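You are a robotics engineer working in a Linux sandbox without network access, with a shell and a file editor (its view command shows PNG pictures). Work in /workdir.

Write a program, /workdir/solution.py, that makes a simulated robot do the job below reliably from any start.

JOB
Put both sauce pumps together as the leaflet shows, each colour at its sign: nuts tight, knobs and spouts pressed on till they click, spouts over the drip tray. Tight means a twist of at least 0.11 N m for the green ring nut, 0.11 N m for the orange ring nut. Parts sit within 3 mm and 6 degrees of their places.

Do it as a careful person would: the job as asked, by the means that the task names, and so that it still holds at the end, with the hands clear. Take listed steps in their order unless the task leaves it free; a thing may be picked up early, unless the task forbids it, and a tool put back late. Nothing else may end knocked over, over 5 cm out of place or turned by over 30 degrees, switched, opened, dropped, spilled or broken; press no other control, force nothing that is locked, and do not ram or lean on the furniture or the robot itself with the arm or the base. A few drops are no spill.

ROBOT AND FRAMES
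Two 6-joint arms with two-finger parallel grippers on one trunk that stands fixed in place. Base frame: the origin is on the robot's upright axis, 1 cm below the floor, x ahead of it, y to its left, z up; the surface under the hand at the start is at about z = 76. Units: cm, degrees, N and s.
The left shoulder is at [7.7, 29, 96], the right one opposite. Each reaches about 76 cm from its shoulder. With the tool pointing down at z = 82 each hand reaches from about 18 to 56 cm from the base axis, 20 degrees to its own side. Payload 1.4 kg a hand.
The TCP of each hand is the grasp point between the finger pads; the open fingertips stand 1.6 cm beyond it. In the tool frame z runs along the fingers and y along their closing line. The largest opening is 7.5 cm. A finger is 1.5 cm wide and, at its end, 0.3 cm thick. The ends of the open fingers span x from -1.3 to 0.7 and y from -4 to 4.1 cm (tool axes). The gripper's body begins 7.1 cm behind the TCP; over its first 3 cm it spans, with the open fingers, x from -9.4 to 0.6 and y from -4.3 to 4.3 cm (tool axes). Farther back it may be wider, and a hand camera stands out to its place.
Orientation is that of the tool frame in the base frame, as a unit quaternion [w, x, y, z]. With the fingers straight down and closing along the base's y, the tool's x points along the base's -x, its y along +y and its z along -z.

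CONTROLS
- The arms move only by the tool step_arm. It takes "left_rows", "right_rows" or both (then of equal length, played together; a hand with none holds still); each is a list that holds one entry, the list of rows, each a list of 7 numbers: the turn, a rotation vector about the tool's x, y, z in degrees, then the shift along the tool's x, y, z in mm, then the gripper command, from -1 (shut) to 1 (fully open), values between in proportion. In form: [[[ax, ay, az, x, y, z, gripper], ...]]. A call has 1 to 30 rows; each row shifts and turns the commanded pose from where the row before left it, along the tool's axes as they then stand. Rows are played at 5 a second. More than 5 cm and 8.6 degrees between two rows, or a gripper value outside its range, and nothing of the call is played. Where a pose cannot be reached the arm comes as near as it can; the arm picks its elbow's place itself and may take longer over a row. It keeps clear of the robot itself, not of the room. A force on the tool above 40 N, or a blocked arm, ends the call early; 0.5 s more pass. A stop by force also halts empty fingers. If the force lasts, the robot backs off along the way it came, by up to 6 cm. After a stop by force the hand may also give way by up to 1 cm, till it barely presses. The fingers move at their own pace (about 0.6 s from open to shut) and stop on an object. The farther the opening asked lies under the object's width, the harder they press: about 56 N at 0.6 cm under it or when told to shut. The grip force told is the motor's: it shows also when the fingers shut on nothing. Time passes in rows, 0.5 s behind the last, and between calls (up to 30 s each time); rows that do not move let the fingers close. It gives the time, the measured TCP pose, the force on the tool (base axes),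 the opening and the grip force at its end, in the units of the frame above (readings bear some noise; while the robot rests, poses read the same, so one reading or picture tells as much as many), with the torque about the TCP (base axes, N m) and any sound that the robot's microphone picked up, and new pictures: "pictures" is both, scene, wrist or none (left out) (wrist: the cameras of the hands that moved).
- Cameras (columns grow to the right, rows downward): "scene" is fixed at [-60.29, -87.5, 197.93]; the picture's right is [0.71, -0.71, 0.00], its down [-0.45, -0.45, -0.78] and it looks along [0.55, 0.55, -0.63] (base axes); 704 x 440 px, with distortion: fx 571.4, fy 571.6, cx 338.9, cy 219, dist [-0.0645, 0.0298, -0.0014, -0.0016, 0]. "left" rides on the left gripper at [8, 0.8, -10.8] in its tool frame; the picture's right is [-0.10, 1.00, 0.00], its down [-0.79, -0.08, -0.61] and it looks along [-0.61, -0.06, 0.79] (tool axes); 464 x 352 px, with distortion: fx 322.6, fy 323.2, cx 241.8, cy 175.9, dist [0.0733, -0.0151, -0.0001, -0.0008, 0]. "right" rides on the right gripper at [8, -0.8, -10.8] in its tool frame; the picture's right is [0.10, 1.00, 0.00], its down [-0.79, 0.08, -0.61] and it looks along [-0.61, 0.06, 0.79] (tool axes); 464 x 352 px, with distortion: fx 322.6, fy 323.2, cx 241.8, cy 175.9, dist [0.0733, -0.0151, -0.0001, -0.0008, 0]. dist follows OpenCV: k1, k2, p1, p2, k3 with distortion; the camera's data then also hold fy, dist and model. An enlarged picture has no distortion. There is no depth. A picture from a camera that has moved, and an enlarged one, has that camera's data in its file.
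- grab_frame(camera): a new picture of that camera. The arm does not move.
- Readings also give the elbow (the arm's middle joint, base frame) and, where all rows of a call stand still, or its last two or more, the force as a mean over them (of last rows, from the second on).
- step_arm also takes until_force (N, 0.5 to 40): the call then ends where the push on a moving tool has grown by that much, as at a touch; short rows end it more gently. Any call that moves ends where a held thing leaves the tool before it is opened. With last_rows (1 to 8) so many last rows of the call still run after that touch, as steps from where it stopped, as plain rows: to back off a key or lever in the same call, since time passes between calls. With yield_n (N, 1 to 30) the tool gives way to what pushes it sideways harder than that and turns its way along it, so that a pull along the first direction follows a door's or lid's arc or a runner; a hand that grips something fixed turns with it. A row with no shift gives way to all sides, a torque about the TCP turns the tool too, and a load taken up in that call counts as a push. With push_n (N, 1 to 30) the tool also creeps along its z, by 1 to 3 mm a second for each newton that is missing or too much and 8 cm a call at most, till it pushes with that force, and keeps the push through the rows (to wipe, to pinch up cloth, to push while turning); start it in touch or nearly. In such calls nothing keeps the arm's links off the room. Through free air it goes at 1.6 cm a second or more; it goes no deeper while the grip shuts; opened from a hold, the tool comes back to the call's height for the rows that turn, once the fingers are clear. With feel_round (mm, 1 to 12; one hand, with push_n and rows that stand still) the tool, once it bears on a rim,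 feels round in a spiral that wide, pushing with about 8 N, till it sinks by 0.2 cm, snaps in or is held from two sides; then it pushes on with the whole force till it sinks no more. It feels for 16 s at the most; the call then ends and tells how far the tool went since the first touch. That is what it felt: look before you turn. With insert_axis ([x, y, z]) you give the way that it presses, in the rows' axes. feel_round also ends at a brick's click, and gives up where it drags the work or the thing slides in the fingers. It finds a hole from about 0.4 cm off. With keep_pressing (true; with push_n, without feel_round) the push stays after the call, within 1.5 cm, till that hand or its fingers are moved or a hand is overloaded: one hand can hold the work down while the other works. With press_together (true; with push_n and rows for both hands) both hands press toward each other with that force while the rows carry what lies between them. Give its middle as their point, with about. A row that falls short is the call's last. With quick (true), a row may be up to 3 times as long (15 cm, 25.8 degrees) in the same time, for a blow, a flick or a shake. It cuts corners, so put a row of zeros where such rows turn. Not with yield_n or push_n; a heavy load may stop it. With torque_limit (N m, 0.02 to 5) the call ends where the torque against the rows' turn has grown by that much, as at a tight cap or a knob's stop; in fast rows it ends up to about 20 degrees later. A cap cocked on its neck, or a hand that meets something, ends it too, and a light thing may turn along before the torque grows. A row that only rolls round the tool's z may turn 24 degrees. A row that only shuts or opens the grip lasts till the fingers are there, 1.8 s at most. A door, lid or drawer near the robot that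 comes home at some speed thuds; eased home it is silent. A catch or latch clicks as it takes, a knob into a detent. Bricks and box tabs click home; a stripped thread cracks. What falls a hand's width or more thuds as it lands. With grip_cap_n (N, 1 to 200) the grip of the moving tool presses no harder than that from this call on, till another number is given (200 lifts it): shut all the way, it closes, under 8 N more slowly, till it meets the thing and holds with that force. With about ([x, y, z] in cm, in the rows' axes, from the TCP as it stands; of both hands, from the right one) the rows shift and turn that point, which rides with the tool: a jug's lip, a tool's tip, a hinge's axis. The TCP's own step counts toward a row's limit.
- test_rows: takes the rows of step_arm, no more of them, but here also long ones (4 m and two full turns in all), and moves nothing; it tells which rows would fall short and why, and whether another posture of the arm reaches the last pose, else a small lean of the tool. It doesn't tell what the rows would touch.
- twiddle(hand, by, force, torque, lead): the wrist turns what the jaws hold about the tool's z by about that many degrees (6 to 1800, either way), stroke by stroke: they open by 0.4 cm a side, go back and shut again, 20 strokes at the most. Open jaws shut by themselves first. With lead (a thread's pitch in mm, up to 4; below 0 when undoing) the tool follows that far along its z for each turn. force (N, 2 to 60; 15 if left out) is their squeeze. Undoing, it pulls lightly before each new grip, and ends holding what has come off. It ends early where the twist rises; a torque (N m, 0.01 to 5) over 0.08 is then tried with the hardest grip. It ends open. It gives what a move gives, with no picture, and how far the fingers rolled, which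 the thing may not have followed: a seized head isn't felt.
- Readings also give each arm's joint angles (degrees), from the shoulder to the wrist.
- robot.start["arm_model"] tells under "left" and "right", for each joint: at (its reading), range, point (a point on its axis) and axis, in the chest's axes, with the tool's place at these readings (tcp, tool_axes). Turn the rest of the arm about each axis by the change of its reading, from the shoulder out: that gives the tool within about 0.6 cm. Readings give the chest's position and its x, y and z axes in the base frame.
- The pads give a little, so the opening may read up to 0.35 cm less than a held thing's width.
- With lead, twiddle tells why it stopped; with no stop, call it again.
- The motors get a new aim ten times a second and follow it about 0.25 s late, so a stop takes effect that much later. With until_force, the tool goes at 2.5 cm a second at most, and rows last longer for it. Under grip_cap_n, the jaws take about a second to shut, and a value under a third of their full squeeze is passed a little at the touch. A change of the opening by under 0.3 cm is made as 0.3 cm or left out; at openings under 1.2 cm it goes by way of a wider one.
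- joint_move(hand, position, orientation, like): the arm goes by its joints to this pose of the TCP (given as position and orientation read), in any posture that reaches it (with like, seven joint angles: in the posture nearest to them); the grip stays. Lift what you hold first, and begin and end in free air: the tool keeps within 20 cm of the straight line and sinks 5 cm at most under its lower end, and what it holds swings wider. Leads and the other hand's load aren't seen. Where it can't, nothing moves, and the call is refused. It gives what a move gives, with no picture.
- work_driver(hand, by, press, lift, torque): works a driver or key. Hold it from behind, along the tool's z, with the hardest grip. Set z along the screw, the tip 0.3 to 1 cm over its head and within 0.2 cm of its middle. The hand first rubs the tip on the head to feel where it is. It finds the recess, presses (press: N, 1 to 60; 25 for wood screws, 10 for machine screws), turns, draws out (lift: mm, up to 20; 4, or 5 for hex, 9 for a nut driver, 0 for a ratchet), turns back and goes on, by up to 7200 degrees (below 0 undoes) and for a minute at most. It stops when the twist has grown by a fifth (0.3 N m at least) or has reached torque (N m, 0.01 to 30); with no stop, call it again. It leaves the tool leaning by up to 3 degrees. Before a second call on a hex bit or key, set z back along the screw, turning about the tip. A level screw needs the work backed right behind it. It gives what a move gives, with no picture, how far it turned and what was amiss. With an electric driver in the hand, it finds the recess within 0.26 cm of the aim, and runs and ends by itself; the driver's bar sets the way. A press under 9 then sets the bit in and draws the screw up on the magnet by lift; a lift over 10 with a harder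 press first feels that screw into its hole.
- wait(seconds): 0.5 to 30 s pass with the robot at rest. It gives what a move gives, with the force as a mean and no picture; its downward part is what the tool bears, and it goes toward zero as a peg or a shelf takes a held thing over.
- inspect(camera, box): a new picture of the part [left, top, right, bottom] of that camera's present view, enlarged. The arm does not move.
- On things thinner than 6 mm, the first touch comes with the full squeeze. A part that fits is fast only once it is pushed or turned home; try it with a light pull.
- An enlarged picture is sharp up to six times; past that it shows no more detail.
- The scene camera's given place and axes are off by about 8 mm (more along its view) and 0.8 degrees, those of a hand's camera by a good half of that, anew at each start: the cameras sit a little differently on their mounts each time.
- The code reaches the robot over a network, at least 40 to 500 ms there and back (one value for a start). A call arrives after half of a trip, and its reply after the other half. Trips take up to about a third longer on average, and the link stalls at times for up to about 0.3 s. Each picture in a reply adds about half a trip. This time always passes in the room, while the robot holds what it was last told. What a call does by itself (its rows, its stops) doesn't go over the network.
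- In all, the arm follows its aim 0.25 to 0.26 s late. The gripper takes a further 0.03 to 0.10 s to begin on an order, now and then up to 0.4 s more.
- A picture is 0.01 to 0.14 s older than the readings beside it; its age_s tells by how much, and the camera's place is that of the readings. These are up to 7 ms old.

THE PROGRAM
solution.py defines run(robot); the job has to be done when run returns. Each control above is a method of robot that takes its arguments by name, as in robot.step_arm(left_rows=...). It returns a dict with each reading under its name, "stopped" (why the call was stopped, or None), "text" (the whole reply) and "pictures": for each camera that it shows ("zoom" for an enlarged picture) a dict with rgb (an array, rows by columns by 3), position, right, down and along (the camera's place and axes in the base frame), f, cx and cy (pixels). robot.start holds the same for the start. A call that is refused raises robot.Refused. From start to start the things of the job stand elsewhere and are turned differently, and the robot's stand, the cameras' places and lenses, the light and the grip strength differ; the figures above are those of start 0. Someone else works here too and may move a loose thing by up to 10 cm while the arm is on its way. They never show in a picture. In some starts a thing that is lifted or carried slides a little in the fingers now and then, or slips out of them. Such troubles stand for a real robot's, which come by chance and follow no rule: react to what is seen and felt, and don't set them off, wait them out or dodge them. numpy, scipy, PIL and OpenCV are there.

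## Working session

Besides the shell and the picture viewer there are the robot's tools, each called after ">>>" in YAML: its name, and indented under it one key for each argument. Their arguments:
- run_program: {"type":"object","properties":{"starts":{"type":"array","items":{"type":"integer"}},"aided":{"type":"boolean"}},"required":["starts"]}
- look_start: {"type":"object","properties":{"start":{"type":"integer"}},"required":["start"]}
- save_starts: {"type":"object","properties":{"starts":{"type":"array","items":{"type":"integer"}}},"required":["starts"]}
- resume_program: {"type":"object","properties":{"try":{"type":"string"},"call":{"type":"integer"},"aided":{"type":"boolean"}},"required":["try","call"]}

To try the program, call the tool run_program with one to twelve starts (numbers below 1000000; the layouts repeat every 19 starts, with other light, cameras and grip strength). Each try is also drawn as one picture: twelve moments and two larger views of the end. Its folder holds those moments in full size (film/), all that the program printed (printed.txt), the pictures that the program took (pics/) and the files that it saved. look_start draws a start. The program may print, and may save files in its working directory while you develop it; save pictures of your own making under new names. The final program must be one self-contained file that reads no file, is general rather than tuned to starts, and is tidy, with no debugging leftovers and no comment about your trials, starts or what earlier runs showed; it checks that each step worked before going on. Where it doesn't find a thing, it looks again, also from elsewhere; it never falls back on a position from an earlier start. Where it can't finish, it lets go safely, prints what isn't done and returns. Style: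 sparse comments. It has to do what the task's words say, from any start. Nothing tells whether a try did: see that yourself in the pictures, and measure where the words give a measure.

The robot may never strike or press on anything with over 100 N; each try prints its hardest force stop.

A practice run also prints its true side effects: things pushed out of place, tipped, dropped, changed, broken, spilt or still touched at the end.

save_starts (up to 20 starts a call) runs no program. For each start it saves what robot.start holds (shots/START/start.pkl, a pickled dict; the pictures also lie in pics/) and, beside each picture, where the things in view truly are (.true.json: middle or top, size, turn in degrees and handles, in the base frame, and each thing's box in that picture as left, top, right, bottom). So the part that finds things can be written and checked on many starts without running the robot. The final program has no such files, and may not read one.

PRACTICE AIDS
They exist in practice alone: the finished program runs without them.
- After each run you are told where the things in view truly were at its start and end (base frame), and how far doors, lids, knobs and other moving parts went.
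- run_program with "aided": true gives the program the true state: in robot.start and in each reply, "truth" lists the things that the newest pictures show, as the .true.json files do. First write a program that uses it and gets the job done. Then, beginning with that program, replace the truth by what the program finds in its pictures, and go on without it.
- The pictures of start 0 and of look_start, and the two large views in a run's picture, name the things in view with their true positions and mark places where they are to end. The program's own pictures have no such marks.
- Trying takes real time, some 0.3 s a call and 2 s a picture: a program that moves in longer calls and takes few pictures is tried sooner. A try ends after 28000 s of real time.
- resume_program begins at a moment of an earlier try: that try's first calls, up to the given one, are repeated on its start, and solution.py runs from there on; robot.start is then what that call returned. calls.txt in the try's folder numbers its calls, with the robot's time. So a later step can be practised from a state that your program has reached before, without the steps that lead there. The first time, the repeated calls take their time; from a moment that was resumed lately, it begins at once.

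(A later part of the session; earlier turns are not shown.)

```bash
cd /workdir && cat src/f_arm.py src/g_parts.py
```

```text
# ---------------------------------------------------------------- moving an arm

FULL_OPENING = 7.5
PAD = shift(z=1.0)
STIFFNESS = np.array([80, 80, 80, 17, 17, 17])
RUN_UP = np.radians([0.8, 1.2, 1.2, 1.3, 1.5, 1.5])


class Trouble(Exception):
    pass


def raised(T, height):
    return shift(z=height) @ T


def line(A, B, step=3.0):
    d = between(A, B)
    n = int(max(norm(d[:3]) / step, np.degrees(norm(d[3:])) / (2 * step))) + 1
    return [nudged(A, d * i / n) for i in range(1, n + 1)]


class Arm:
    """Drives the true hand along a path, leading each joint by as much as its friction holds it back."""

    def __init__(self, robot, world, hand):
        self.robot, self.world, self.hand, self.side = robot, world, hand, SIDE[hand]
        self.kinematics = Kinematics(robot.start, hand)
        self.command = self.pose_in(robot.start)
        self.tool = Tool(world, hand + " hand", self.kinematics, self.kinematics.joints(self.command))
        lens = robot.start["pictures"][hand]
        axes = Rotation.from_matrix(np.transpose([lens["right"], lens["down"], lens["along"]])).as_matrix()
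        mount = inv(self.command) @ pose(lens["position"], axes)
        self.camera = Frame(world, hand + " camera", self.tool, mount, play(0.4, 0.4, 0.6, 0.6))
        self.view = Picture(lens, self.camera)
        self.fingers = {way: Frame(world, hand + " finger", self.tool, shift(), play(0.02, 0.02, 1.5, 1.5), finger_shape(way))
                        for way in (1, -1)}
        self.width, self.opening, self.sighted = 0.0, FULL_OPENING, False
        self.friction, self.partner = np.radians([0.3, 0.7, 0.7, 0.7, 0.6, 0.4]), None
        self.extreme, self.aim = self.tool.q, self.tool.q
        self.read(robot.start)

    def pose_in(self, reply):
        quaternion = np.roll(reply[self.hand + "_orientation"], -1)
        return pose(reply[self.hand + "_position"], Rotation.from_quat(quaternion).as_matrix())

    def read(self, reply):
        self.reply, self.tool.q = reply, self.kinematics.joints(self.pose_in(reply))
        self.force, self.torque = np.array(reply[self.hand + "_wrist_force"]), np.array(reply[self.hand + "_wrist_torque"])
        width = reply[self.hand + "_gripper_width"]
        for way, finger in self.fingers.items():
            finger.T = shift(y=way * (width - self.width) / 2) @ finger.T
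        self.width = width

    def send(self, commands, **options):
        rows = []
        for command in commands:
            for T in line(self.command, command, 4.2):
                d, self.command = between(self.command, T), T
                rows.append(np.r_[np.degrees(d[3:]), 10 * d[:3], 2 * self.opening / FULL_OPENING - 1].tolist())
        for i in range(0, len(rows), 30):
            self.read(self.robot.step_arm(**{self.hand + "_rows": [rows[i:i + 30]]}, **options))
            if norm(between(self.partner.pose_in(self.reply), self.partner.pose_in(self.partner.reply))) > 0.08:
                self.partner.read(self.reply)
            if self.reply["stopped"]:
                self.command, self.aim = self.pose_in(self.reply), self.tool.q
                raise Trouble(self.reply["stopped"])

    def run(self, joints, free=True, strain=0.0):
        """In free air, where the joints come to rest also tells where the command truly is."""
        tool, before, commands = self.tool, self.tool.links(), []
        for q, extra in zip(joints, np.broadcast_to(strain, (len(joints), 6))):
            tool.way = np.where((self.extreme - q) * tool.way > np.radians(0.1), -tool.way, tool.way)
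            self.extreme, self.aim = np.where((q - self.extreme) * tool.way > 0, q, self.extreme), q
            commands.append(self.led(q + extra))
        self.send(commands)
        if free:
            error = tool.links() - self.aim
            sliding = ((tool.links() - np.vstack([before, joints])) * tool.way).max(0) > np.radians(0.25)
            self.command = self.led(self.aim + (sliding | (error * tool.way < 0)) * (error - 0.5 * np.clip(error, -0.003, 0.003)))

    def led(self, q):
        return self.kinematics.tool(q + self.tool.way * (self.friction + self.tool.backlash))

    def follow(self, path, free=True):
        self.run([self.tool.joints(T) for T in path], free)

    def goal(self):
        return self.kinematics.tool(self.aim + self.tool.bias + self.tool.drift)

    def move(self, T, step=3.0, free=True):
        self.follow(line(self.goal(), T, step), free)

    def gauge_friction(self):
        middle, lags = self.aim, []
        for way in (1, -1):
            swing = way * np.radians([2.5, 3, -3, 3, 3, 3])
            self.run([middle - swing] * 2 + list(np.linspace(middle - swing, middle, 10)), free=False)
            lags.append((self.kinematics.joints(self.command) - self.tool.q) * self.tool.way)
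        self.friction = np.clip(np.mean(lags, 0), 0.002, 0.06)
        self.command = self.led(self.tool.links())

    def settle(self, T, tolerance, point=(0, 0, 1)):
        """Eases down to T with every joint already sliding the way it must go on down."""
        q, above = self.tool.joints(T), self.tool.joints(raised(T, 1.2))
        start = above - np.where(q - above > -1e-3, RUN_UP, -RUN_UP)
        for attempt in range(4):
            self.run([self.tool.joints(raised(self.goal(), 0.8)), start] + [q + (start - q) * s * s for s in np.linspace(1, 0, 11)])
            error = apply(self.tool.pose(), point) - apply(T, point)
            if norm(error * [1, 1, 0.4]) < tolerance * (1 + 0.2 * attempt):
                return

    def grip(self, opening, force=None):
        self.opening = min(opening, FULL_OPENING)
        self.send([self.command] * (6 if force else 2), **({"grip_cap_n": force} if force else {}))

    def strain(self, T, point, force, twist=0.0):
        """How far the joints must be led past T to push down at a point and twist about the vertical."""
        J = self.kinematics.jacobian(self.kinematics.joints(T), pose(point))
        return np.array([0, 0, -force / 100, 0, 0, twist]) @ J / STIFFNESS

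    def bear(self, T, point, force, radius=0.0, twist=0.0):
        """Presses straight down at a point of the hand at T, rubbing round and twisting about it if asked."""
        circle = ring(radius, 0, 8)
        rub = [*circle, *(k * circle[i] for i in (0, 2) for k in (1, 0.3, -0.3, -1))] if radius else []
        path = [pose(point + step) @ turn(Z, twist * np.sin(1.2 * i)) @ pose(-point) @ T for i, step in enumerate(rub)]
        self.run([self.tool.joints(P) for P in [T] * 2 + path + [T] * 2], False, self.strain(T, point, force))

    def margin(self, T):
        return self.kinematics.margin(self.tool.joints(T))

    def bones(self, q):
        ends = [frame[:3, 3] for frame in self.kinematics.frames(q)[2:5]] + list(apply(self.kinematics.tool(q), [(4, 0, -12), (0, 0, -3)]))
        return np.vstack([np.linspace(a, b, 8) for a, b in zip(ends, ends[1:])])

    def apart(self, T):
        """How far this arm, with its hand at T, is from the other."""
        return norm(self.bones(self.tool.joints(T))[:, None] - self.partner.bones(self.partner.tool.q)).min()

    def obstacles(self, ignore=()):
        things = [thing for thing in self.world.things() if not thing.rests_on(self.tool) and thing not in ignore]
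        return np.vstack([apply(thing.pose(), thing.shape.cloud) for thing in things])

    def room(self, T, cloud, opening=None, load=True):
        """The gap between the hand at T, with what it holds, and anything else."""
        bodies = [(T, self.tool.shape, 0.7)]
        bodies += [(T @ shift(y=way * (opening or self.width) / 2), f.shape, 0) for way, f in self.fingers.items()]
        bodies += [(T @ part.T, part.shape, 0) for part in self.world.things() if load and isinstance(part, Part) and part.parent is self.tool]
        cloud, gap = cloud[norm(cloud - apply(T, (-2, 0, -6))) < 22], 3.0
        for B, shape, spare in bodies:
            local = apply(inv(B), cloud)
            for solid in shape.solids:
                near = local[norm(local - solid.centre) < solid.radius + 4]
                height = apply(B, solid.points)[:, 2].min() - self.world.table.T[2, 3]
                gap = min(gap, solid.distance(near).min(initial=height) - spare)
        return gap

    def travel(self, T):
        """Goes up, across and down, no higher than is needed; from under the leaflet it draws back first."""
        here, cloud = self.goal(), self.obstacles()
        levels, at_start = min(here[2, 3], T[2, 3]) + np.arange(0, 30, 1.5), self.room(here, cloud)
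        for gap, back, level in itertools.product((2.0, 1.0, 0.4, -0.5), (0, 2.5, 6), levels):
            start = shift(-back) @ here
            A, B = (raised(P, max(0, level - P[2, 3])) for P in (start, T))
            away, across = line(here, start, 2) + line(start, A, 2), [A] + line(A, B, 2.5) + [B]
            demands = [(P, gap) for P in [B] + across] + [(P, min(gap, at_start - 0.3, 0.7)) for P in away]
            if all(self.margin(P) > -2 and self.apart(P) > 19 and self.room(P, cloud) > least for P, least in demands):
                break
        else:
            raise Trouble(f"no clear way for the {self.hand} hand")
        self.follow(away + across)
        if B[2, 3] > T[2, 3] + 0.1:
            self.move(T, 1.5)

    def viewpoint(self, target, distance, yaw, lean, row=0.42):
        """A free and reachable pose, as near these angles as may be, with the target well in view."""
        cloud, ray = self.obstacles(), self.view.rays(self.view.centre[None] * [1, row])[0]
        offers = itertools.product(range(-60, 61, 10), range(-30, 41, 10), (0, 4, 8, 14))
        for swing, tip, farther in sorted(offers, key=lambda offer: norm(np.multiply(offer, [1, 1, 3]))):
            T = tool_pose(target, yaw + swing, lean + tip) @ pose(-apply(self.camera.T, ray * (distance + farther)))
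            if self.margin(T) > 3 and T[0, 3] > 20 and self.apart(T) > 23 and self.room(T, cloud) > 2.5:
                return T
        raise Trouble(f"no place for the {self.hand} hand to look from")

    def heading(self, point):
        x, y = point[:2] - self.kinematics.shoulder[:2]
        return np.degrees(np.arctan2(y, x))

    def picture(self, points=None, border=1.5):
        """A picture from this hand's camera, enlarged round the points if any are given."""
        size = self.view.size
        low, span = np.zeros(2), size
        if points is not None:
            seen = apply(inv(self.camera.pose()), points)
            pixels = np.clip(self.view.project(seen), 0, size)
            span = np.ptp(pixels, axis=0) + 2 * border * self.view.f / seen[:, 2].mean()
            span = size * np.clip((span / size).max(), 0.2, 1)
            low = np.clip((pixels.min(0) + pixels.max(0) - span) / 2, 0, size - span)
        reply = self.robot.inspect(camera=self.hand, box=np.r_[low, low + span].astype(int).tolist())
        self.tool.wander()
        self.partner.tool.wander()
        return Picture(reply["pictures"]["zoom"], self.camera)


# ---------------------------------------------------------------- the parts

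@dataclasses.dataclass
class Kind:
    name: str
    shape: object
    spot: tuple            # its usual place on the left tray
    pad: tuple             # where the finger pads take it
    width: float
    period: int            # degrees after which it looks the same; 0 if round
    mouth: tuple           # the part, and the point of it, that it meets first
    seat: tuple            # the part, and the point of it, where its foot ends up
    release: float = 0.0   # height above the seat at which it is let go
    accuracy: float = 0.08
    squeeze: float = 30.0


KINDS = [
    Kind("jar", jar_shape, (12, -4.8), (-2.5, 0, 6.6), 5.6, 180, ("pocket", 0, 4.6), ("pocket", 0, 0.85)),
    Kind("lid", lid_shape, (12, 5.7), (-0.8, 0, 1.5), 5.8, 360, ("jar", 0, 8.5), ("jar", 0, 7.78)),
    Kind("barrel", barrel_shape, (0, -6.8), (0, 0, 9.4), 3.0, 90, ("lid", HOLE_X, 1.5), ("lid", HOLE_X, -6.4)),
    Kind("ball", ball_shape, (-9, -7.3), (0, 0, 1.15), 1.6, 0, ("barrel", 0, 9.7), ("barrel", 0, 0.6), 8.9, 0.15, 15),
    Kind("spring", spring_shape, (-9, -1.8), (0, 0, 3.3), 2.2, 0, ("barrel", 0, 9.7), ("barrel", 0, 2.2), 6.0, squeeze=15),
    Kind("piston", piston_shape, (0, 0), (0, 0, 6.6), 1.0, 0, ("barrel", 0, 9.7), ("barrel", 0, 6.4)),
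    Kind("nut", nut_shape, (-9, 9.7), (0, 0, 1.25), 3.95, 0, ("piston", 0, 8.5), ("barrel", 0, 8.4)),
    Kind("collar", collar_shape, (-9, 3.7), (0, 0, 1.25), 2.2, 0, ("piston", 0, 8.5), ("nut", 0, 1.7)),
    Kind("knob", knob_shape, (-3.5, 5.2), (0, 0, 1.3), 3.4, 0, ("piston", 0, 8.5), ("piston", 0, 7.3), squeeze=55),
    Kind("spout", spout_shape, (2.5, 10.4), (0, 0, 4.4), 1.16, 360, ("lid", SOCKET_X, 2.8), ("lid", SOCKET_X, 1.5), squeeze=55),
]


class Part(Frame):
    def __init__(self, pump, kind):
        spot = shift(kind.spot[0], pump.arm.side * kind.spot[1])
        super().__init__(pump.arm.world, f"{pump.name} {kind.name}", pump.tray, spot, play(0.15, 0.02, 0.3, 1.5),
                         kind.shape(pump.colour))
        self.pump, self.kind, self.arm = pump, kind, pump.arm
        self.height, self.spin = self.shape.cloud[:, 2].max(), 0
        self.lost = kind.name == "ball"

    def set_down(self, T, sigma):
        self.put(self.world.table, inv(self.world.table.T) @ T, sigma, pose(R=T[:3, :3].T))
        self.lost = False

    def points(self):
        return apply(self.pose(), self.shape.cloud)

    def base(self):
        return self.pump.parts[self.kind.seat[0]]

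    def seat(self):
        return self.base().pose() @ shift(self.kind.seat[1], 0, self.kind.seat[2])

    def rise(self):
        return apply(inv(self.seat()), self.pose()[:3, 3])[2]

    def on_way(self, height):
        x, y, depth = apply(inv(self.seat()), self.mouth())
        share = np.clip(height / depth, 0, 1)
        return self.seat() @ shift(x * share, y * share, height) @ turn(Z, self.spin)

    def miss(self):
        return norm(self.pose()[:3, 3] - self.on_way(self.rise())[:3, 3])

    def mouth(self):
        name, x, z = self.kind.mouth
        return apply(self.pump.parts[name].pose(), (x, 0, z))


class Pump:
    def __init__(self, name, colour, arm, layout, station):
        self.name, self.colour, self.arm = name, colour, arm
        place = shift(-2.5, 22.5 * arm.side, 0.5)
        self.tray = Frame(arm.world, name + " tray", layout, place, play(2, 0.02, 0.05, 4), tray_shape(arm.side))
        self.tray.lost = True
        self.parts = {kind.name: Part(self, kind) for kind in KINDS}
        self.parts["pocket"] = Frame(arm.world, name + " pocket", station, shift(POCKET_X, POCKET_Y * arm.side), play())
```

```bash
cd /workdir && cat src/i_job.py dev/x_first.py dev/hooks.py lg.sh
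```

```text
# ---------------------------------------------------------------- the job

Plan = collections.namedtuple("Plan", "cost arm pick spin")
IN_GRIP = np.r_[0.1, 0.03, 0.1, np.radians([1.0, 2.5, 1.5])]


class Job(Scene):
    def plans(self, arm, part):
        """The ways within reach to take a part so that it can also be put in its place."""
        kind, T, seat = part.kind, part.pose(), part.seat()
        point, rise = apply(T, kind.pad), part.mouth()[2] - seat[2, 3] + 2
        yaws = yaw_of(T) + np.arange(0, 360, 180 if kind.period > 90 else 15)
        for yaw, lean in itertools.product(yaws, range(0, 56, 5)):
            pick = tool_pose(point, yaw, lean) @ inv(PAD)
            swing = wrap(yaw - arm.heading(point))
            if abs(swing) > 110 or arm.margin(pick) < 1:
                continue
            for spin in range(0, 360, kind.period or 15):
                swing_there = wrap(yaw - yaw_of(T) + spin + yaw_of(seat) - arm.heading(seat[:3, 3]))
                if abs(swing_there) < (110 if kind.period else 50):
                    place = seat @ turn(Z, spin) @ inv(T) @ pick
                    margin = min(map(arm.margin, (pick, raised(pick, 8), raised(place, kind.release), raised(place, rise))))
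                    cost = abs(lean - 15) + (abs(swing) + abs(swing_there)) / 5 + 2 * max(0, 15 - margin)
                    if margin > 1:
                        yield Plan(cost + 45 * (arm is not part.arm), arm, pick, spin)

    def plan(self, part):
        plans = sorted((plan for arm in self.arms for plan in self.plans(arm, part)), key=lambda plan: plan.cost)
        hands = [thing for thing in self.world.things() if any(thing.rests_on(arm.tool) for arm in self.arms)]
        cloud = part.arm.obstacles(hands + [part])

        @functools.cache
        def room(i):
            _, arm, pick, spin = plans[i]
            place = raised(part.seat(), part.kind.release) @ turn(Z, spin) @ inv(part.pose()) @ pick
            return min(arm.room(raised(T, up), cloud, part.kind.width + 1.6) for T in (pick, place) for up in (0, 3))

        for gap, i in itertools.product((0.2, 0.0), range(min(len(plans), 400))):
            if room(i) > gap:
                return plans[i]
        raise Trouble(f"no way to take the {part.name}")

    def confirm(self, arm, part):
        part.loosen(play(0.05, 0, 0, 0.5), pose(R=part.pose()[:3, :3].T))
        if not self.sees(arm, part, 3.5):
            part.lost = True
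            raise Trouble(f"the {part.name} is not where it was")

    def fetch(self, part):
        _, arm, pick, part.spin = self.plan(part)
        grasp, hover = inv(part.pose()) @ pick, part.points()[:, 2].max() - (pick @ PAD)[2, 3] + 1.8
        self.park(arm.partner)
        arm.opening = min(part.kind.width + 3.0, FULL_OPENING)
        arm.travel(raised(pick, hover + 1.5))
        self.confirm(arm, part)
        arm.opening = min(part.kind.width + 1.6, FULL_OPENING)
        arm.settle(raised(part.pose() @ grasp, hover), 0.2)
        self.confirm(arm, part)
        arm.move(part.pose() @ grasp, 0.45)
        if norm((arm.tool.pose() - arm.goal())[:3, 3]) > 0.6:
            raise Trouble(f"the {arm.hand} hand met something at the {part.name}")
        arm.grip(0, part.kind.squeeze)
        held = inv(arm.tool.pose()) @ part.pose()
        held = shift(y=-apply(held, part.kind.pad)[1]) @ held
        part.put(arm.tool, held, IN_GRIP, inv(held) @ PAD)
        self.check_grip(arm, part)
        arm.move(raised(arm.goal(), 3.5), 0.6)
        return arm

    def check_grip(self, arm, part):
        if not -0.55 < arm.width - part.kind.width < 0.3:
            raise Trouble(f"the {part.name} is not in the {arm.hand} hand")

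    def carrying(self, part, height):
        """The tool's pose that holds a part at some height on the way to its seat."""
        return part.on_way(height) @ inv(part.T)

    def bring(self, arm, part):
        for _ in range(3):
            top = max(apply(t.pose(), t.shape.cloud)[:, 2].max() for t in self.world.things() if t.rests_on(self.station))
            arm.travel(self.carrying(part, top + 2 - part.seat()[2, 3]))
            part.loosen(IN_GRIP, inv(part.T) @ PAD)
            self.stand_by(arm.partner, part.mouth())
            if self.follow_station(arm.partner):
                break
            self.park(arm.partner)
        self.look(arm)

    def sight(self, arm, part):
        """Both hands look closely at a part and the mouth that it is to enter."""
        points = np.vstack([part.points(), part.mouth() - 1.5 * Z])
        return [self.look(hand, points) for hand in (arm, arm.partner)]

    def work_in(self, arm, part, goal):
        """Lowers a part, then presses lightly and rubs ever more widely, till it has sunk to a height over its seat."""
        arm.move(self.carrying(part, goal - 0.4), 0.3, free=False)
        for radius in (0, 0.2, 0.35, 0.5):
            if part.rise() < goal:
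                break
            T = self.carrying(part, part.rise() - 0.6)
            arm.bear(T, (T @ part.T)[:3, 3], 1.8, radius, 6 * radius * bool(part.kind.period))
        return part.rise() < goal

    def lower(self, arm, part, depth):
        if part.kind.name != "ball" and not self.work_in(arm, part, depth - 0.3):
            return False
        if part.kind.release:
            arm.move(self.carrying(part, part.kind.release), 0.3, free=False)
            return True
        return self.work_in(arm, part, 0.15)

    def insert(self, arm, part):
        kind, depth = part.kind, part.mouth()[2] - part.seat()[2, 3]
        for attempt in range(4):
            for _ in range(3):
                arm.settle(self.carrying(part, depth + 0.5), kind.accuracy, part.T[:3, 3])
                self.sight(arm, part)
                if part.miss() < 1.3 * kind.accuracy:
                    break
            if self.lower(arm, part, depth):
                return
            part.loosen(IN_GRIP, inv(part.T) @ PAD)
            self.sight(arm, part)
            arm.move(self.carrying(part, depth + 1), 0.5, free=False)
        raise Trouble(f"the {part.name} does not go in")

    def let_go(self, arm, part):
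        arm.grip(part.kind.width + 1.2)
        part.put(part.base(), shift(part.kind.seat[1], 0, part.kind.seat[2]), play(0.1, 0.2, 1, 2))
        part.spin = 0
        arm.move(raised(arm.goal(), part.height - part.kind.pad[2] + 3), 0.6)

    def install(self, part):
        if part.lost:
            self.seek(part)
        arm = self.fetch(part)
        self.bring(arm, part)
        self.insert(arm, part)
        self.let_go(arm, part)
        self.sight(arm, part)
def run(robot):
    try:
        sc=dev_job(robot)
        if 'FROM' not in globals(): sc.survey()
        exec(globals().get('PRE',''))
        for part in sc.parts[A:B]:
            checkpoint(sc,part.name)
            for k in range(2):
                try: sc.install(part); break
                except Trouble as t:
                    print('TROUBLE',t)
                    if not part.lost: raise
        checkpoint(sc,'end')
    except Exception: traceback.print_exc(file=sys.stdout)
    print('real',time.time()-DEV.t0); print(' '*3000)


# ================================================================ DEV HOOKS
import pickle,time,os,sys,traceback
from PIL import Image
np.set_printoptions(precision=2,suppress=True,linewidth=200)
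class DEV: calls=0; scene=None; n=0; truth=None; t0=time.time(); last=None
class Spy:
    def __init__(s,r): s._r=r; s.start=r.start; s.Refused=r.Refused
    def __getattr__(s,name):
        f=getattr(s._r,name)
        def g(**k):
            r=f(**k); DEV.calls+=1
            if r.get('truth'): DEV.truth=r['truth']
            if 'time_s' in r: DEV.last=r
            ex=[l for l in r['text'].split('\n') if l and not l.startswith(('left_','right_','chest','time_s','left joints','right joints','truth'))] if name!='inspect' else []
            ex=[l for l in ex if not ('rows' in l and 'played' in l and len(l)<40)]
            if ex or r.get('stopped'): print(f'   [{DEV.calls}] {name}:',r.get('stopped'),ex)
            return r
        return g
def dev_state(sc):
    w=sc.world; ix={f:i for i,f in enumerate(w.frames)}
    simple=lambda o:{k:(v.copy() if isinstance(v,np.ndarray) else v) for k,v in o.__dict__.items() if isinstance(v,(np.ndarray,float,int,bool,np.floating,np.bool_))}
    return dict(P=w.P.astype(np.float64),frames=[(ix.get(f.parent),simple(f)) for f in w.frames],arms=[simple(a) for a in sc.arms],calls=DEV.calls)
def dev_restore(sc,st):
    w=sc.world; w.P=st['P'].copy()
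    for f,(p,d) in zip(w.frames,st['frames']): f.parent=None if p is None else w.frames[p]; f.__dict__.update({k:v for k,v in d.items() if k!='height'})
    for a,d in zip(sc.arms,st['arms']): a.__dict__.update(d)
    DEV.calls=st['calls']
_pi=Picture.__init__
def _pinit(s,data,camera):
    _pi(s,data,camera); s.data={k:v for k,v in data.items() if k!='rgb'}; s.rgb=np.asarray(data['rgb']); s.call=DEV.calls; s.saved=False
Picture.__init__=_pinit
_fit=World.fit
def _wfit(s,picture,skip=(),change=None,width=1.0):
    if DEV.scene and not picture.saved:
        picture.saved=True; os.makedirs('looks',exist_ok=True); st=dev_state(DEV.scene); st['P']=st['P'].astype(np.float32) if 0 else st['P']
        pickle.dump(dict(state=st,data=picture.data,cam=s.frames.index(picture.camera),skip=[s.frames.index(f) for f in skip],rgb=cv2.imencode('.png',picture.rgb)[1],truth=DEV.truth),open(f'looks/{picture.call:04d}.pkl','wb'))
    DEV.pic=picture
    return _fit(s,picture,skip,change,width)
World.fit=_wfit
def short(f): return ''.join(x[:1] if i==0 and ' ' in f.name else x[:4] for i,x in enumerate(f.name.split()))
_acc=World.accept
def _wacc(s,fit):
    _acc(s,fit); p=DEV.pic
    if DEV.scene:
        print(f'   look {p.call} {p.camera.name[0]} x{p.f/332:.1f}',' '.join(f'{short(k)}:{v*100:.0f}' for k,v in fit.support.items()))
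        Image.fromarray(overlay(s,p,p.rgb,1,f'{p.call} {p.camera.name[0]}')).save(f'looks/{p.call:04d}.jpg',quality=88)
World.accept=_wacc
def pp(T): return f'{T[:3,3]} yaw {yaw_of(T):.1f} tilt {tilt_of(T):.1f}'
def dev_wrap(cls,name,fmt=None):
    f=getattr(cls,name)
    def g(s,*a,**k):
        r=f(s,*a,**k); print(f'  {name}[{DEV.calls}]',fmt(s,r,*a,**k) if fmt else ''); return r
    setattr(cls,name,g)
dev_wrap(Arm,'gauge_friction',lambda s,r:f'{np.degrees(s.friction)}')
dev_wrap(Arm,'settle',lambda s,r,T,tol,point=(0,0,1):f'err {apply(s.tool.pose(),point)-apply(T,point)} F {s.force}')
dev_wrap(Arm,'travel',lambda s,r,T:f'{s.hand} to {T[:3,3]} err {s.tool.pose()[:3,3]-T[:3,3]} q {np.degrees(s.tool.q).round()}')

def checkpoint(sc,tag):
    os.makedirs('cp',exist_ok=True); pickle.dump(dict(state=dev_state(sc),last={k:v for k,v in DEV.last.items() if k!='pictures'}),open(f'cp/{DEV.calls:04d}.pkl','wb')); print(f'== {tag} @call {DEV.calls} t={DEV.last["time_s"]:.0f} real={time.time()-DEV.t0:.0f}')
def dev_job(robot):
    spy=Spy(robot)
    if 'FROM' in globals():
        d='/workdir/runs/'+FROM[0].replace('s','_start',1); spy.start=pickle.load(open(d+'/start.pkl','rb'))
    pickle.dump(spy.start,open('start.pkl','wb'))
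    sc=DEV.scene=Job(spy)
    if 'FROM' in globals():
        f=f'{d}/cp/{FROM[1]:04d}.pkl'; c=pickle.load(open(f if os.path.exists(f) else f.replace('/cp/','/looks/'),'rb')); dev_restore(sc,c['state']); DEV.last=c.get('last',{'time_s':0})
    return sc
dev_wrap(Arm,'grip',lambda s,r,*a,**k:f'{s.hand} {a} width {s.width} F {s.force} grip {s.reply[s.hand+"_finger_force"]}')
dev_wrap(Arm,'move',lambda s,r,T,*a,**k:f'{s.hand} err {s.tool.pose()[:3,3]-T[:3,3]} F {s.force} M {s.torque}')
dev_wrap(Scene,'sees',lambda s,r,arm,part,*a:f'{part.name} {r} {pp(part.pose())}')
dev_wrap(Scene,'spot',lambda s,r,arm,t,*a:f'{t.name} {r} {pp(t.pose())}')
dev_wrap(Job,'plan',lambda s,r,part:f'{part.name} {r.arm.hand} cost {r.cost:.0f} lean {180-tilt_of(r.pick):.0f} yaw {wrap(yaw_of(r.pick)+180):.0f} spin {r.spin}')
dev_wrap(Job,'sight',lambda s,r,arm,part:f'{part.name} off {pp(inv(part.seat()@turn(Z,part.spin))@part.pose())}'+(f' pad {apply(part.T,part.kind.pad)}' if part.parent is arm.tool else ''))

dev_wrap(Arm,'bear',lambda s,r,T,p,*a:f'{a} d {apply(s.tool.pose()@inv(T),p)-p} F {s.force} M {s.torque}')
dev_wrap(Job,'work_in',lambda s,r,arm,part,g:f'{r} rise {part.rise():.2f} goal {g:.2f} miss {part.miss():.2f}')
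#!/bin/bash
# lg.sh RUN FROMPATTERN [grep -v pattern] [width]
f=runs/${1/s/_start}/printed.txt
sed -n "/$2/,\$p" $f | grep -v '^ *$' | grep -v '^ *[~^]*$' | grep -Ev "${3:-XXXX}" | sed -E 's/ +/ /g' | cut -c1-${4:-170}
```

```bash
cd /workdir && cat src/c_kin.py src/d_vision.py src/e_world.py
```

```text
# ---------------------------------------------------------------- arm kinematics

UPPER_ARM, FOREARM, WRIST, SHOULDER_OUT = 26.4, (24.5, 6.0), 7.4, 2.0
FLANGE = pose((16.63, 0, -4.4), [[0, 0, 1], [0, 1, 0], [-1, 0, 0]])
JOINT_AXES = np.array([Z, Y, Y, Y, Z, X])
LINKS = np.array([[0, 0, 0], [SHOULDER_OUT, 0, 0], [0, 0, UPPER_ARM], [FOREARM[0], 0, FOREARM[1]], [WRIST, 0, 0], [0, 0, 0]])
JOINT_RANGE = np.radians([[-120, 120], [-80, 112], [-68, 80], [-88, 88], [-80, 80], [-118, 118]])
FINGERS_DOWN = turn(Y, 180)


def tool_pose(p, yaw, lean):
    """The tool at p, its fingers leaning forward from straight down."""
    return pose(p) @ turn(Z, yaw) @ turn(Y, -lean) @ FINGERS_DOWN


class Kinematics:
    def __init__(self, start, hand):
        points = np.array(start["arm_model"][hand]["point"])
        self.shoulder = np.r_[points[0, :2], points[1, 2]] + np.round(start["chest position"], 1)

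    def frames(self, q):
        frames = [pose(self.shoulder)]
        for link, axis, angle in zip(LINKS, JOINT_AXES, q):
            frames.append(frames[-1] @ pose(link, exp_rot(axis * angle)))
        return frames[1:]

    def tool(self, q):
        return self.frames(q)[-1] @ FLANGE

    def jacobian(self, q, T):
        """How a frame T that rides on the hand moves, in its own axes, with each joint."""
        frames = np.array(self.frames(q))
        axes = np.einsum("nij,nj->ni", frames[:, :3, :3], JOINT_AXES)
        return np.c_[np.cross(axes, T[:3, 3] - frames[:, :3, 3]) @ T[:3, :3], axes @ T[:3, :3]].T

    def joints(self, T):
        """Joint angles for a tool pose; out of reach, the arm comes out stretched."""
        W = T @ inv(FLANGE)
        x, y, z = W[:3, 3] - self.shoulder
        heading = np.arctan2(y, x)
        M = exp_rot(-heading * Z) @ W[:3, :3]
        pitch = np.arctan2(-M[2, 0], M[0, 0])
        r, z = np.hypot(x, y) - SHOULDER_OUT - WRIST * np.cos(pitch), z + WRIST * np.sin(pitch)
        fore = np.hypot(*FOREARM)
        bend = np.arccos(np.clip((r * r + z * z - UPPER_ARM ** 2 - fore ** 2) / (2 * UPPER_ARM * fore), -1, 1))
        shoulder = np.arctan2(r, z) - np.arctan2(fore * np.sin(bend), UPPER_ARM + fore * np.cos(bend))
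        elbow = bend - np.arctan2(*FOREARM)
        return np.array([heading, shoulder, elbow, pitch - shoulder - elbow,
                         np.arcsin(np.clip(M[1, 0], -1, 1)), np.arctan2(-M[1, 2], M[1, 1])])

    def margin(self, q):
        """Degrees left to the nearest end of a joint's useful range."""
        return np.degrees(np.minimum(q - JOINT_RANGE[:, 0], JOINT_RANGE[:, 1] - q).min())


# ---------------------------------------------------------------- pictures

def blur(image, sigma):
    return cv2.GaussianBlur(image.astype(np.float32), (0, 0), sigma)


def pixels_at(image, where):
    return cv2.remap(image, where.astype(np.float32), None, cv2.INTER_LINEAR)


class Picture:
    def __init__(self, data, camera):
        self.camera, self.f, self.centre = camera, data["f"], np.array([data["cx"], data["cy"]])
        rgb = blur(np.asarray(data["rgb"]), 0.8)
        self.size = np.array(rgb.shape[1::-1])
        self.whiteness = np.log(rgb.min(-1) + 20)
        self.chroma = np.log((rgb[..., ::2] + 8) / (rgb[..., 1:2] + 8))
        mixed = rgb @ np.float32([[0.33, 0.9, 0.3], [0.34, -0.9, 0.3], [0.33, 0, -0.6]])
        level = 32 * (blur(mixed[..., 0], 8)[..., None] + 30)
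        self.gx, self.gy = cv2.Scharr(mixed, -1, 1, 0) / level, cv2.Scharr(mixed, -1, 0, 1) / level
        self.grain = max(0.005, 2 * np.percentile(norm(self.gx), 30))

    def project(self, points):
        return points[..., :2] / np.maximum(points[..., 2:], 0.1) * self.f + self.centre

    def rays(self, pixels):
        return unit(np.c_[(pixels - self.centre) / self.f, np.ones(len(pixels))])

    def holds(self, pixels):
        return ((pixels > 4) & (pixels < self.size - 5)).all(-1)

    def crossings(self, pixel, normal, sigma, materials, shade):
        """The likeliest edges along each normal: their offsets and how well they suit."""
        reach = int(2.5 * sigma.max()) + 3
        steps = np.arange(-reach, reach + 1)
        line = pixel[:, None] + steps[:, None] * normal[:, None]
        tangent = normal[:, None, ::-1] * [-1, 1]
        gx, gy = (sum(pixels_at(g, line + k * tangent) for k in (-1.5, 0, 1.5)) / 3 for g in (self.gx, self.gy))
        nx, ny = np.float32(normal.T[:, :, None, None])
        across = gx * nx + gy * ny
        strength, askew = norm(across), norm(gy * nx - gx * ny)[:, 1:-1]
        before, here, after = strength[:, :-2], strength[:, 1:-1], strength[:, 2:]
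        quality = ((here > before) & (here >= after) & (askew < 0.5 * here)) * np.sqrt(np.clip((here - self.grain) / 0.04, 0, 1))
        quality *= np.where(shade[:, None] * across[:, 1:-1, 0] < 0, 0.2, 1)

        seen = [pixels_at(self.chroma, line[:, 1:-1] + k * normal[:, None]) for k in (-2.5, 2.5)]
        due = CHROMA[materials][:, :, None]
        step = norm(seen[1] - seen[0] - 0.8 * (due[1] - due[0])) / (0.18 + 0.3 * norm(due[1] - due[0]))
        misfit = sum(np.nan_to_num(m) ** 2 for m in (step, norm(seen[0] - due[0]) / 0.45, norm(seen[1] - due[1]) / 0.45))
        quality *= np.exp(-misfit / 2)

        offset = steps[1:-1] + np.clip(0.5 * (before - after) / (before - 2 * here + after - 1e-9), -0.5, 0.5)
        best = np.argsort(-quality * np.exp(-(offset / sigma[:, None]) ** 2 / 4), axis=1)[:, :5]
        return np.take_along_axis(offset, best, 1), np.take_along_axis(quality, best, 1)

    def glitters(self, outline):
        """Whether polished metal shows inside an outline."""
        mask = cv2.fillConvexPoly(np.zeros(self.whiteness.shape, np.uint8), cv2.convexHull(np.int32(outline)), 1) > 0
        white, chroma = self.whiteness[mask], self.chroma[mask]
        usual, bright = np.percentile(white, [40, 96])
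        return bright - usual > 0.25 and norm(chroma[white >= bright].mean(0)) < 0.25

    def evidence(self, tolerance):
        """Maps of how much each pixel speaks for each material, then for edges of eight directions."""
        maps = [blur(np.nan_to_num(np.exp(-(norm(self.chroma - c) / 0.3) ** 2)), tolerance) for c in CHROMA]
        glints = np.clip(4 * (self.whiteness - blur(self.whiteness, 4)), 0, 1) * maps[GREY]
        maps[SHINY] = blur(cv2.dilate(glints, np.ones((7, 7))), tolerance)
        for a in np.arange(8) * np.pi / 8:
            edge = norm(self.gx * np.cos(a) + self.gy * np.sin(a)) - 1.5 * norm(self.gy * np.cos(a) - self.gx * np.sin(a))
            edge = np.clip((edge - self.grain) / 0.03, 0, 1)
            maps.append(np.hypot(1, 0.8 * tolerance) * (blur(edge, tolerance) - 0.7 * blur(edge, 4 * tolerance + 3)))
        return np.array(maps)


# ---------------------------------------------------------------- where things are

Fit = collections.namedtuple("Fit", "change P support outlines")


class Frame:
    """A pose relative to its parent; its error takes six entries of the world's state."""

    def __init__(self, world, name, parent, T, sigma, shape=None):
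        self.world, self.name, self.shape, self.at = world, name, shape, world.reserve()
        self.lost = False
        world.frames.append(self)
        self.put(parent, T, sigma)

    def put(self, parent, T, sigma, about=np.eye(4)):
        self.parent, self.T = parent, T
        self.world.fade(self.at, 0, sigma, about)

    def loosen(self, sigma, about=np.eye(4)):
        self.world.fade(self.at, 1, sigma, about)

    def pose(self):
        return self.parent.pose() @ self.T if self.parent else self.T

    def known(self):
        return not self.lost and (not self.parent or self.parent.known())

    def rests_on(self, other):
        return self is other or bool(self.parent) and self.parent.rests_on(other)

    def locate(self, change, known):
        """The pose after a change of the state, and how it moves with the state."""
        if self not in known:
            T = nudged(self.T, change[self.at])
            base, H = self.parent.locate(change, known) if self.parent else (np.eye(4), np.zeros((6, len(change))))
            H = adjoint(inv(T)) @ H
            H[:, self.at] += np.eye(6)
            known[self] = base @ T, H
        return known[self]

    def correct(self, change):
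        self.T = nudged(self.T, change[self.at])


class Tool(Frame):
    """The true hand: the joints as read, plus a lasting bias and a drift with posture, less the backlash."""

    def __init__(self, world, name, kinematics, q):
        super().__init__(world, name, None, None, np.radians([2.0] * 6), hand_shape())
        self.kinematics, self.q, self.q_seen, self.way = kinematics, q, np.zeros(6), np.ones(6)
        self.bias, self.drift, self.backlash = np.zeros((3, 6))
        self.drift_at, self.backlash_at = world.reserve(), world.reserve()
        world.fade(self.backlash_at, 0, np.radians([0.15] * 6))

    def links(self):
        return self.q - self.way * self.backlash

    def pose(self):
        return self.kinematics.tool(self.links() + self.bias + self.drift)

    def joints(self, T):
        return self.kinematics.joints(T) - self.bias - self.drift

    def locate(self, change, known):
        if self not in known:
            q = self.links() + self.bias + self.drift + change[self.at] + change[self.drift_at] - self.way * change[self.backlash_at]
            T, H = self.kinematics.tool(q), np.zeros((6, len(change)))
            J = self.kinematics.jacobian(q, T)
            H[:, self.at], H[:, self.drift_at], H[:, self.backlash_at] = J, J, -J * self.way
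            known[self] = T, H
        return known[self]

    def correct(self, change):
        self.bias, self.drift = self.bias + change[self.at], self.drift + change[self.drift_at]
        self.backlash = self.backlash + change[self.backlash_at]

    def wander(self):
        travel = norm(self.q - self.q_seen)
        if travel > 0.001:
            keep = np.exp(-travel - 0.03)
            self.world.fade(self.drift_at, keep, np.radians([0.3] * 6) * np.sqrt(1 - keep ** 2))
            self.drift, self.q_seen = keep * self.drift, self.q


class Outline:
    """The edges of one thing as they should appear in a picture."""

    def __init__(self, thing, picture, known, chosen=None):
        (C, H_camera), (T, H_thing) = picture.camera.locate(None, known), thing.locate(None, known)
        M = inv(C) @ T
        self.thing, self.H = thing, H_thing - adjoint(inv(M)) @ H_camera
        points, along, real = thing.shape.edges(inv(M)[:3, 3])
        if chosen is None:
            pixel = picture.project(apply(M, points))
            chosen = np.flatnonzero(real & picture.holds(pixel))
            cell = pixel[chosen] // 3 @ [1, 500] + 250000 * thing.shape.samples[chosen, 9]
            chosen = chosen[np.unique(cell, return_index=True)[1]]
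        points, along = points[chosen], along[chosen] @ M[:3, :3].T
        seen = apply(M, points)
        flat, scale = seen[:, :2] / seen[:, 2:], picture.f / seen[:, 2]
        self.chosen, self.pixel, self.range = chosen, picture.project(seen), norm(seen)
        self.normal = unit(along[:, :2] - flat * along[:, 2:])[:, ::-1] * [1, -1]
        push = np.c_[self.normal, -(self.normal * flat).sum(1)] * scale[:, None] @ M[:3, :3]
        self.J = np.c_[push, np.cross(points, push)]
        curve, slack, self.shade = thing.shape.samples[chosen, 9:].T
        self.floor = np.hypot(0.6, slack * scale)
        self.curves = np.unique(curve)[:, None] == curve

    def match(self, picture, materials, P, looseness):
        spread = np.sqrt(np.abs((self.J @ (self.H @ P @ self.H.T) * self.J).sum(1)))
        self.spread = np.minimum(spread, np.minimum(20, 0.8 * picture.f / self.range))
        sigma = np.hypot(self.floor, looseness * self.spread)
        materials[1, self.shade < 0] = ANY
        self.offsets, self.quality = picture.crossings(self.pixel, self.normal, sigma, materials, self.shade)

    def weigh(self, change, looseness):
        """What the matched edges tell of the thing's pose before the camera, as information."""
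        sigma = np.hypot(self.floor, looseness * self.spread)
        miss = self.offsets - (self.J @ (self.H @ change))[:, None]
        likely = self.quality * np.exp(-(miss / sigma[:, None]) ** 2 / 3)
        total = likely.sum(1) + 1e-9
        trust = self.trust = total / (total + 0.1)
        self.support = trust.sum() / (len(trust) + 4)
        weight = trust / sigma ** 2 * np.clip(5 * self.support - 0.8, 1e-6, 1)
        rows = np.c_[self.J, (likely * miss).sum(1) / total]
        # the points of one curve share most of their error
        shared = self.curves @ (weight[:, None] * rows)
        firmness = self.curves @ weight + 2 * self.curves.sum(1) / (self.curves @ sigma ** 2)
        A = rows.T @ (weight[:, None] * rows) - shared.T @ (shared / firmness[:, None])
        A = np.linalg.solve(np.eye(6) + A[:6, :6] * play(0.008, 0.008, 0.08, 0.08) ** 2, A[:6])
        return self.H.T @ A[:, :6] @ self.H, self.H.T @ A[:, 6]

    def proof(self):
        """The share of the edges that were found, along the direction in which it is least."""
        a = np.arange(8) * np.pi / 8
        facing = (self.normal @ [np.cos(a), np.sin(a)]) ** 4
        return ((self.trust @ facing + 8 * self.support) / (facing.sum(0) + 8)).min()


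class World:
    """A Kalman filter over the poses of all things and the errors of both arms and cameras."""

    def __init__(self):
        self.frames, self.P = [], np.zeros((0, 0))
        self.table = Frame(self, "table", None, shift(z=75.5), play(z=1.5))

    def reserve(self):
        self.P = np.pad(self.P, (0, 6))
        return slice(len(self.P) - 6, len(self.P))

    def fade(self, at, keep, sigma, about=np.eye(4)):
        self.P[at] *= keep
        self.P[:, at] *= keep
        self.P[at, at] += adjoint(about) * sigma ** 2 @ adjoint(about).T

    def things(self):
        return [frame for frame in self.frames if frame.shape and frame.known()]

    def locate(self, change=None):
        known = {}
        for frame in self.frames:
            frame.locate(np.zeros(len(self.P)) if change is None else change, known)
        return known

    def cast(self, known, things, eye, rays, owners=-1):
        """Depth, material and index of the first of things that each ray meets."""
        depth, material, index = np.full(len(rays), np.inf), np.full(len(rays), ANY), np.full(len(rays), -1)
        for i, thing in enumerate(things):
            T = known[thing][0]
            local = apply(inv(T), eye), rays @ T[:3, :3], np.full(len(rays), thing.shape.fringe) * (owners != i)
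            for solid in thing.shape.solids:
                reach = solid.depth(*local)
                nearer = reach < depth
                depth[nearer], material[nearer], index[nearer] = reach[nearer], solid.material, i
        return depth, material, index

    def outlines(self, picture, known, things):
        """Each thing's unhidden edges, with the materials to either side of them."""
        C = known[picture.camera][0]
        drafts = [Outline(thing, picture, known) for thing in things]
        owner = np.concatenate([np.full(len(o.pixel), i) for i, o in enumerate(drafts)])
        far = np.concatenate([o.range for o in drafts])
        pixels = np.vstack([o.pixel + k * o.normal for k in (0, -2.5, 2.5) for o in drafts])
        hits = self.cast(known, things, C[:3, 3], picture.rays(pixels) @ C[:3, :3].T, np.tile(owner, 3))
        depth, material, index = (a.reshape(3, -1) for a in hits)
        shown = (depth[0] > far - 0.15) & ((index == owner) | (depth > far - 1)).all(0)
        for i, draft in enumerate(drafts):
            keep = shown[owner == i]
            if keep.sum() > 5:
                yield Outline(draft.thing, picture, known, draft.chosen[keep]), material[1:, shown & (owner == i)]

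    def fit(self, picture, skip=(), change=None, width=1.0):
        """Moves the state until the edges lie on those of the picture, matching ever more narrowly."""
        change = np.zeros(len(self.P)) if change is None else change
        for step in range(12):
            looseness = width * 0.68 ** step
            if step % 4 == 0:
                matched_at, outlines = change, []
                for outline, materials in self.outlines(picture, self.locate(change), self.things()):
                    if outline.thing not in skip:
                        outline.match(picture, materials, self.P, looseness)
                        outlines.append(outline)
            A, b = np.zeros_like(self.P), np.zeros(len(self.P))
            for outline in outlines:
                more = outline.weigh(change - matched_at, looseness)
                A, b = A + more[0], b + more[1]
            P = np.linalg.solve(np.eye(len(A)) + self.P @ A, self.P)
            change = P @ (b + A @ change)
        return Fit(change, (P + P.T) / 2, {o.thing: o.support for o in outlines}, outlines)

    def accept(self, fit):
        self.P = fit.P
        for frame in self.frames:
            frame.correct(fit.change)

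    def floor(self, xy):
        """The points on which a thing would stand at these places."""
        points = np.c_[xy, np.full(len(xy), self.table.T[2, 3])]
        for thing in self.things():
            for low, high, height in thing.shape.floors:
                local = apply(inv(thing.pose()), points)[:, :2]
                points[((local > low) & (local < high)).all(1), 2] = thing.pose()[2, 3] + height
        return points

    def sightings(self, picture, thing, places, turns, step, count):
        """The poses, of those given, at which a thing and its load best explain the picture."""
        known, things = self.locate(), self.things()
        group = [other for other in things if other.rests_on(thing)]
        C, T = known[picture.camera][0], known[thing][0]
        ray = C[:3, :3] @ picture.rays(picture.size[None] * [0.5, 0.3])[0]
        distance = (np.median(places[:, 2]) - C[2, 3]) / min(ray[2], -0.3)
        middle = C[:3, 3] + distance * ray

        width, height = picture.size // 4
        coarse = picture.rays(4.0 * np.mgrid[:width, :height].T.reshape(-1, 2) + 1.5) @ C[:3, :3].T
        depth = self.cast(known, [other for other in things if other not in group], C[:3, 3], coarse)[0]
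        hits = C[:3, 3] + coarse * np.minimum(depth, 999)[:, None]
        covered = np.isfinite(depth) & (hits[:, 2] > self.floor(hits[:, :2])[:, 2] + 0.4)
        maps = picture.evidence(max(1.0, 0.6 * step * picture.f / distance))
        maps[:, cv2.resize(np.uint8(covered).reshape(height, width), tuple(picture.size)) > 0] = 0.1
        maps[:, [0, -1]] = maps[:, :, [0, -1]] = 0.1

        scores, random = [], np.random.default_rng(0)
        for R in turns:
            trial = {**known, **{f: (pose(middle) @ R @ inv(T) @ known[f][0], known[f][1]) for f in group}}
            points, layers, number = [], [], max(25, 100 // len(group))
            for outline, _ in self.outlines(picture, trial, group):
                some = random.permutation(len(outline.pixel))[:number]
                direction = np.round(np.arctan2(*outline.normal[some, ::-1].T) * 8 / np.pi).astype(int) % 8
                rays = unit(apply(trial[outline.thing][0], random.choice(outline.thing.shape.cloud, len(some))) - C[:3, 3])
                depth, material, _ = self.cast(trial, group, C[:3, 3], rays)
                points += [picture.rays(outline.pixel[some]) * outline.range[some, None], rays @ C[:3, :3] * depth[:, None]]
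                layers += [len(CHROMA) + direction, material]
            points, layers = np.vstack(points), np.concatenate(layers)
            moved = np.float32(points[layers != ANY]) + np.float32((places - middle) @ C[:3, :3])[:, None]
            u, v = np.clip(picture.project(moved) + 0.5, 0, picture.size - 1).astype(int).T
            scores.append(maps[layers[layers != ANY, None], v, u].mean(0))
        scores, best = np.array(scores), []
        for _ in range(count):
            i, j = np.unravel_index(scores.argmax(), scores.shape)
            best.append((scores[i, j], pose(places[j]) @ turns[i]))
            alike = [norm(log_rot(R[:3, :3].T @ turns[i][:3, :3])) < 0.6 for R in turns]
            scores[np.outer(alike, norm(places - places[j]) < 0.8 + step)] = -1
        return best

    def guess(self, picture, thing, T):
        """The likeliest change of the state that makes a thing appear at T."""
        H = Outline(thing, picture, self.locate()).H
        noise = np.diag(play(0.2, 0.2, 10, 0.5) ** 2)
        return self.P @ H.T @ np.linalg.solve(H @ self.P @ H.T + noise, between(thing.pose(), T))
```

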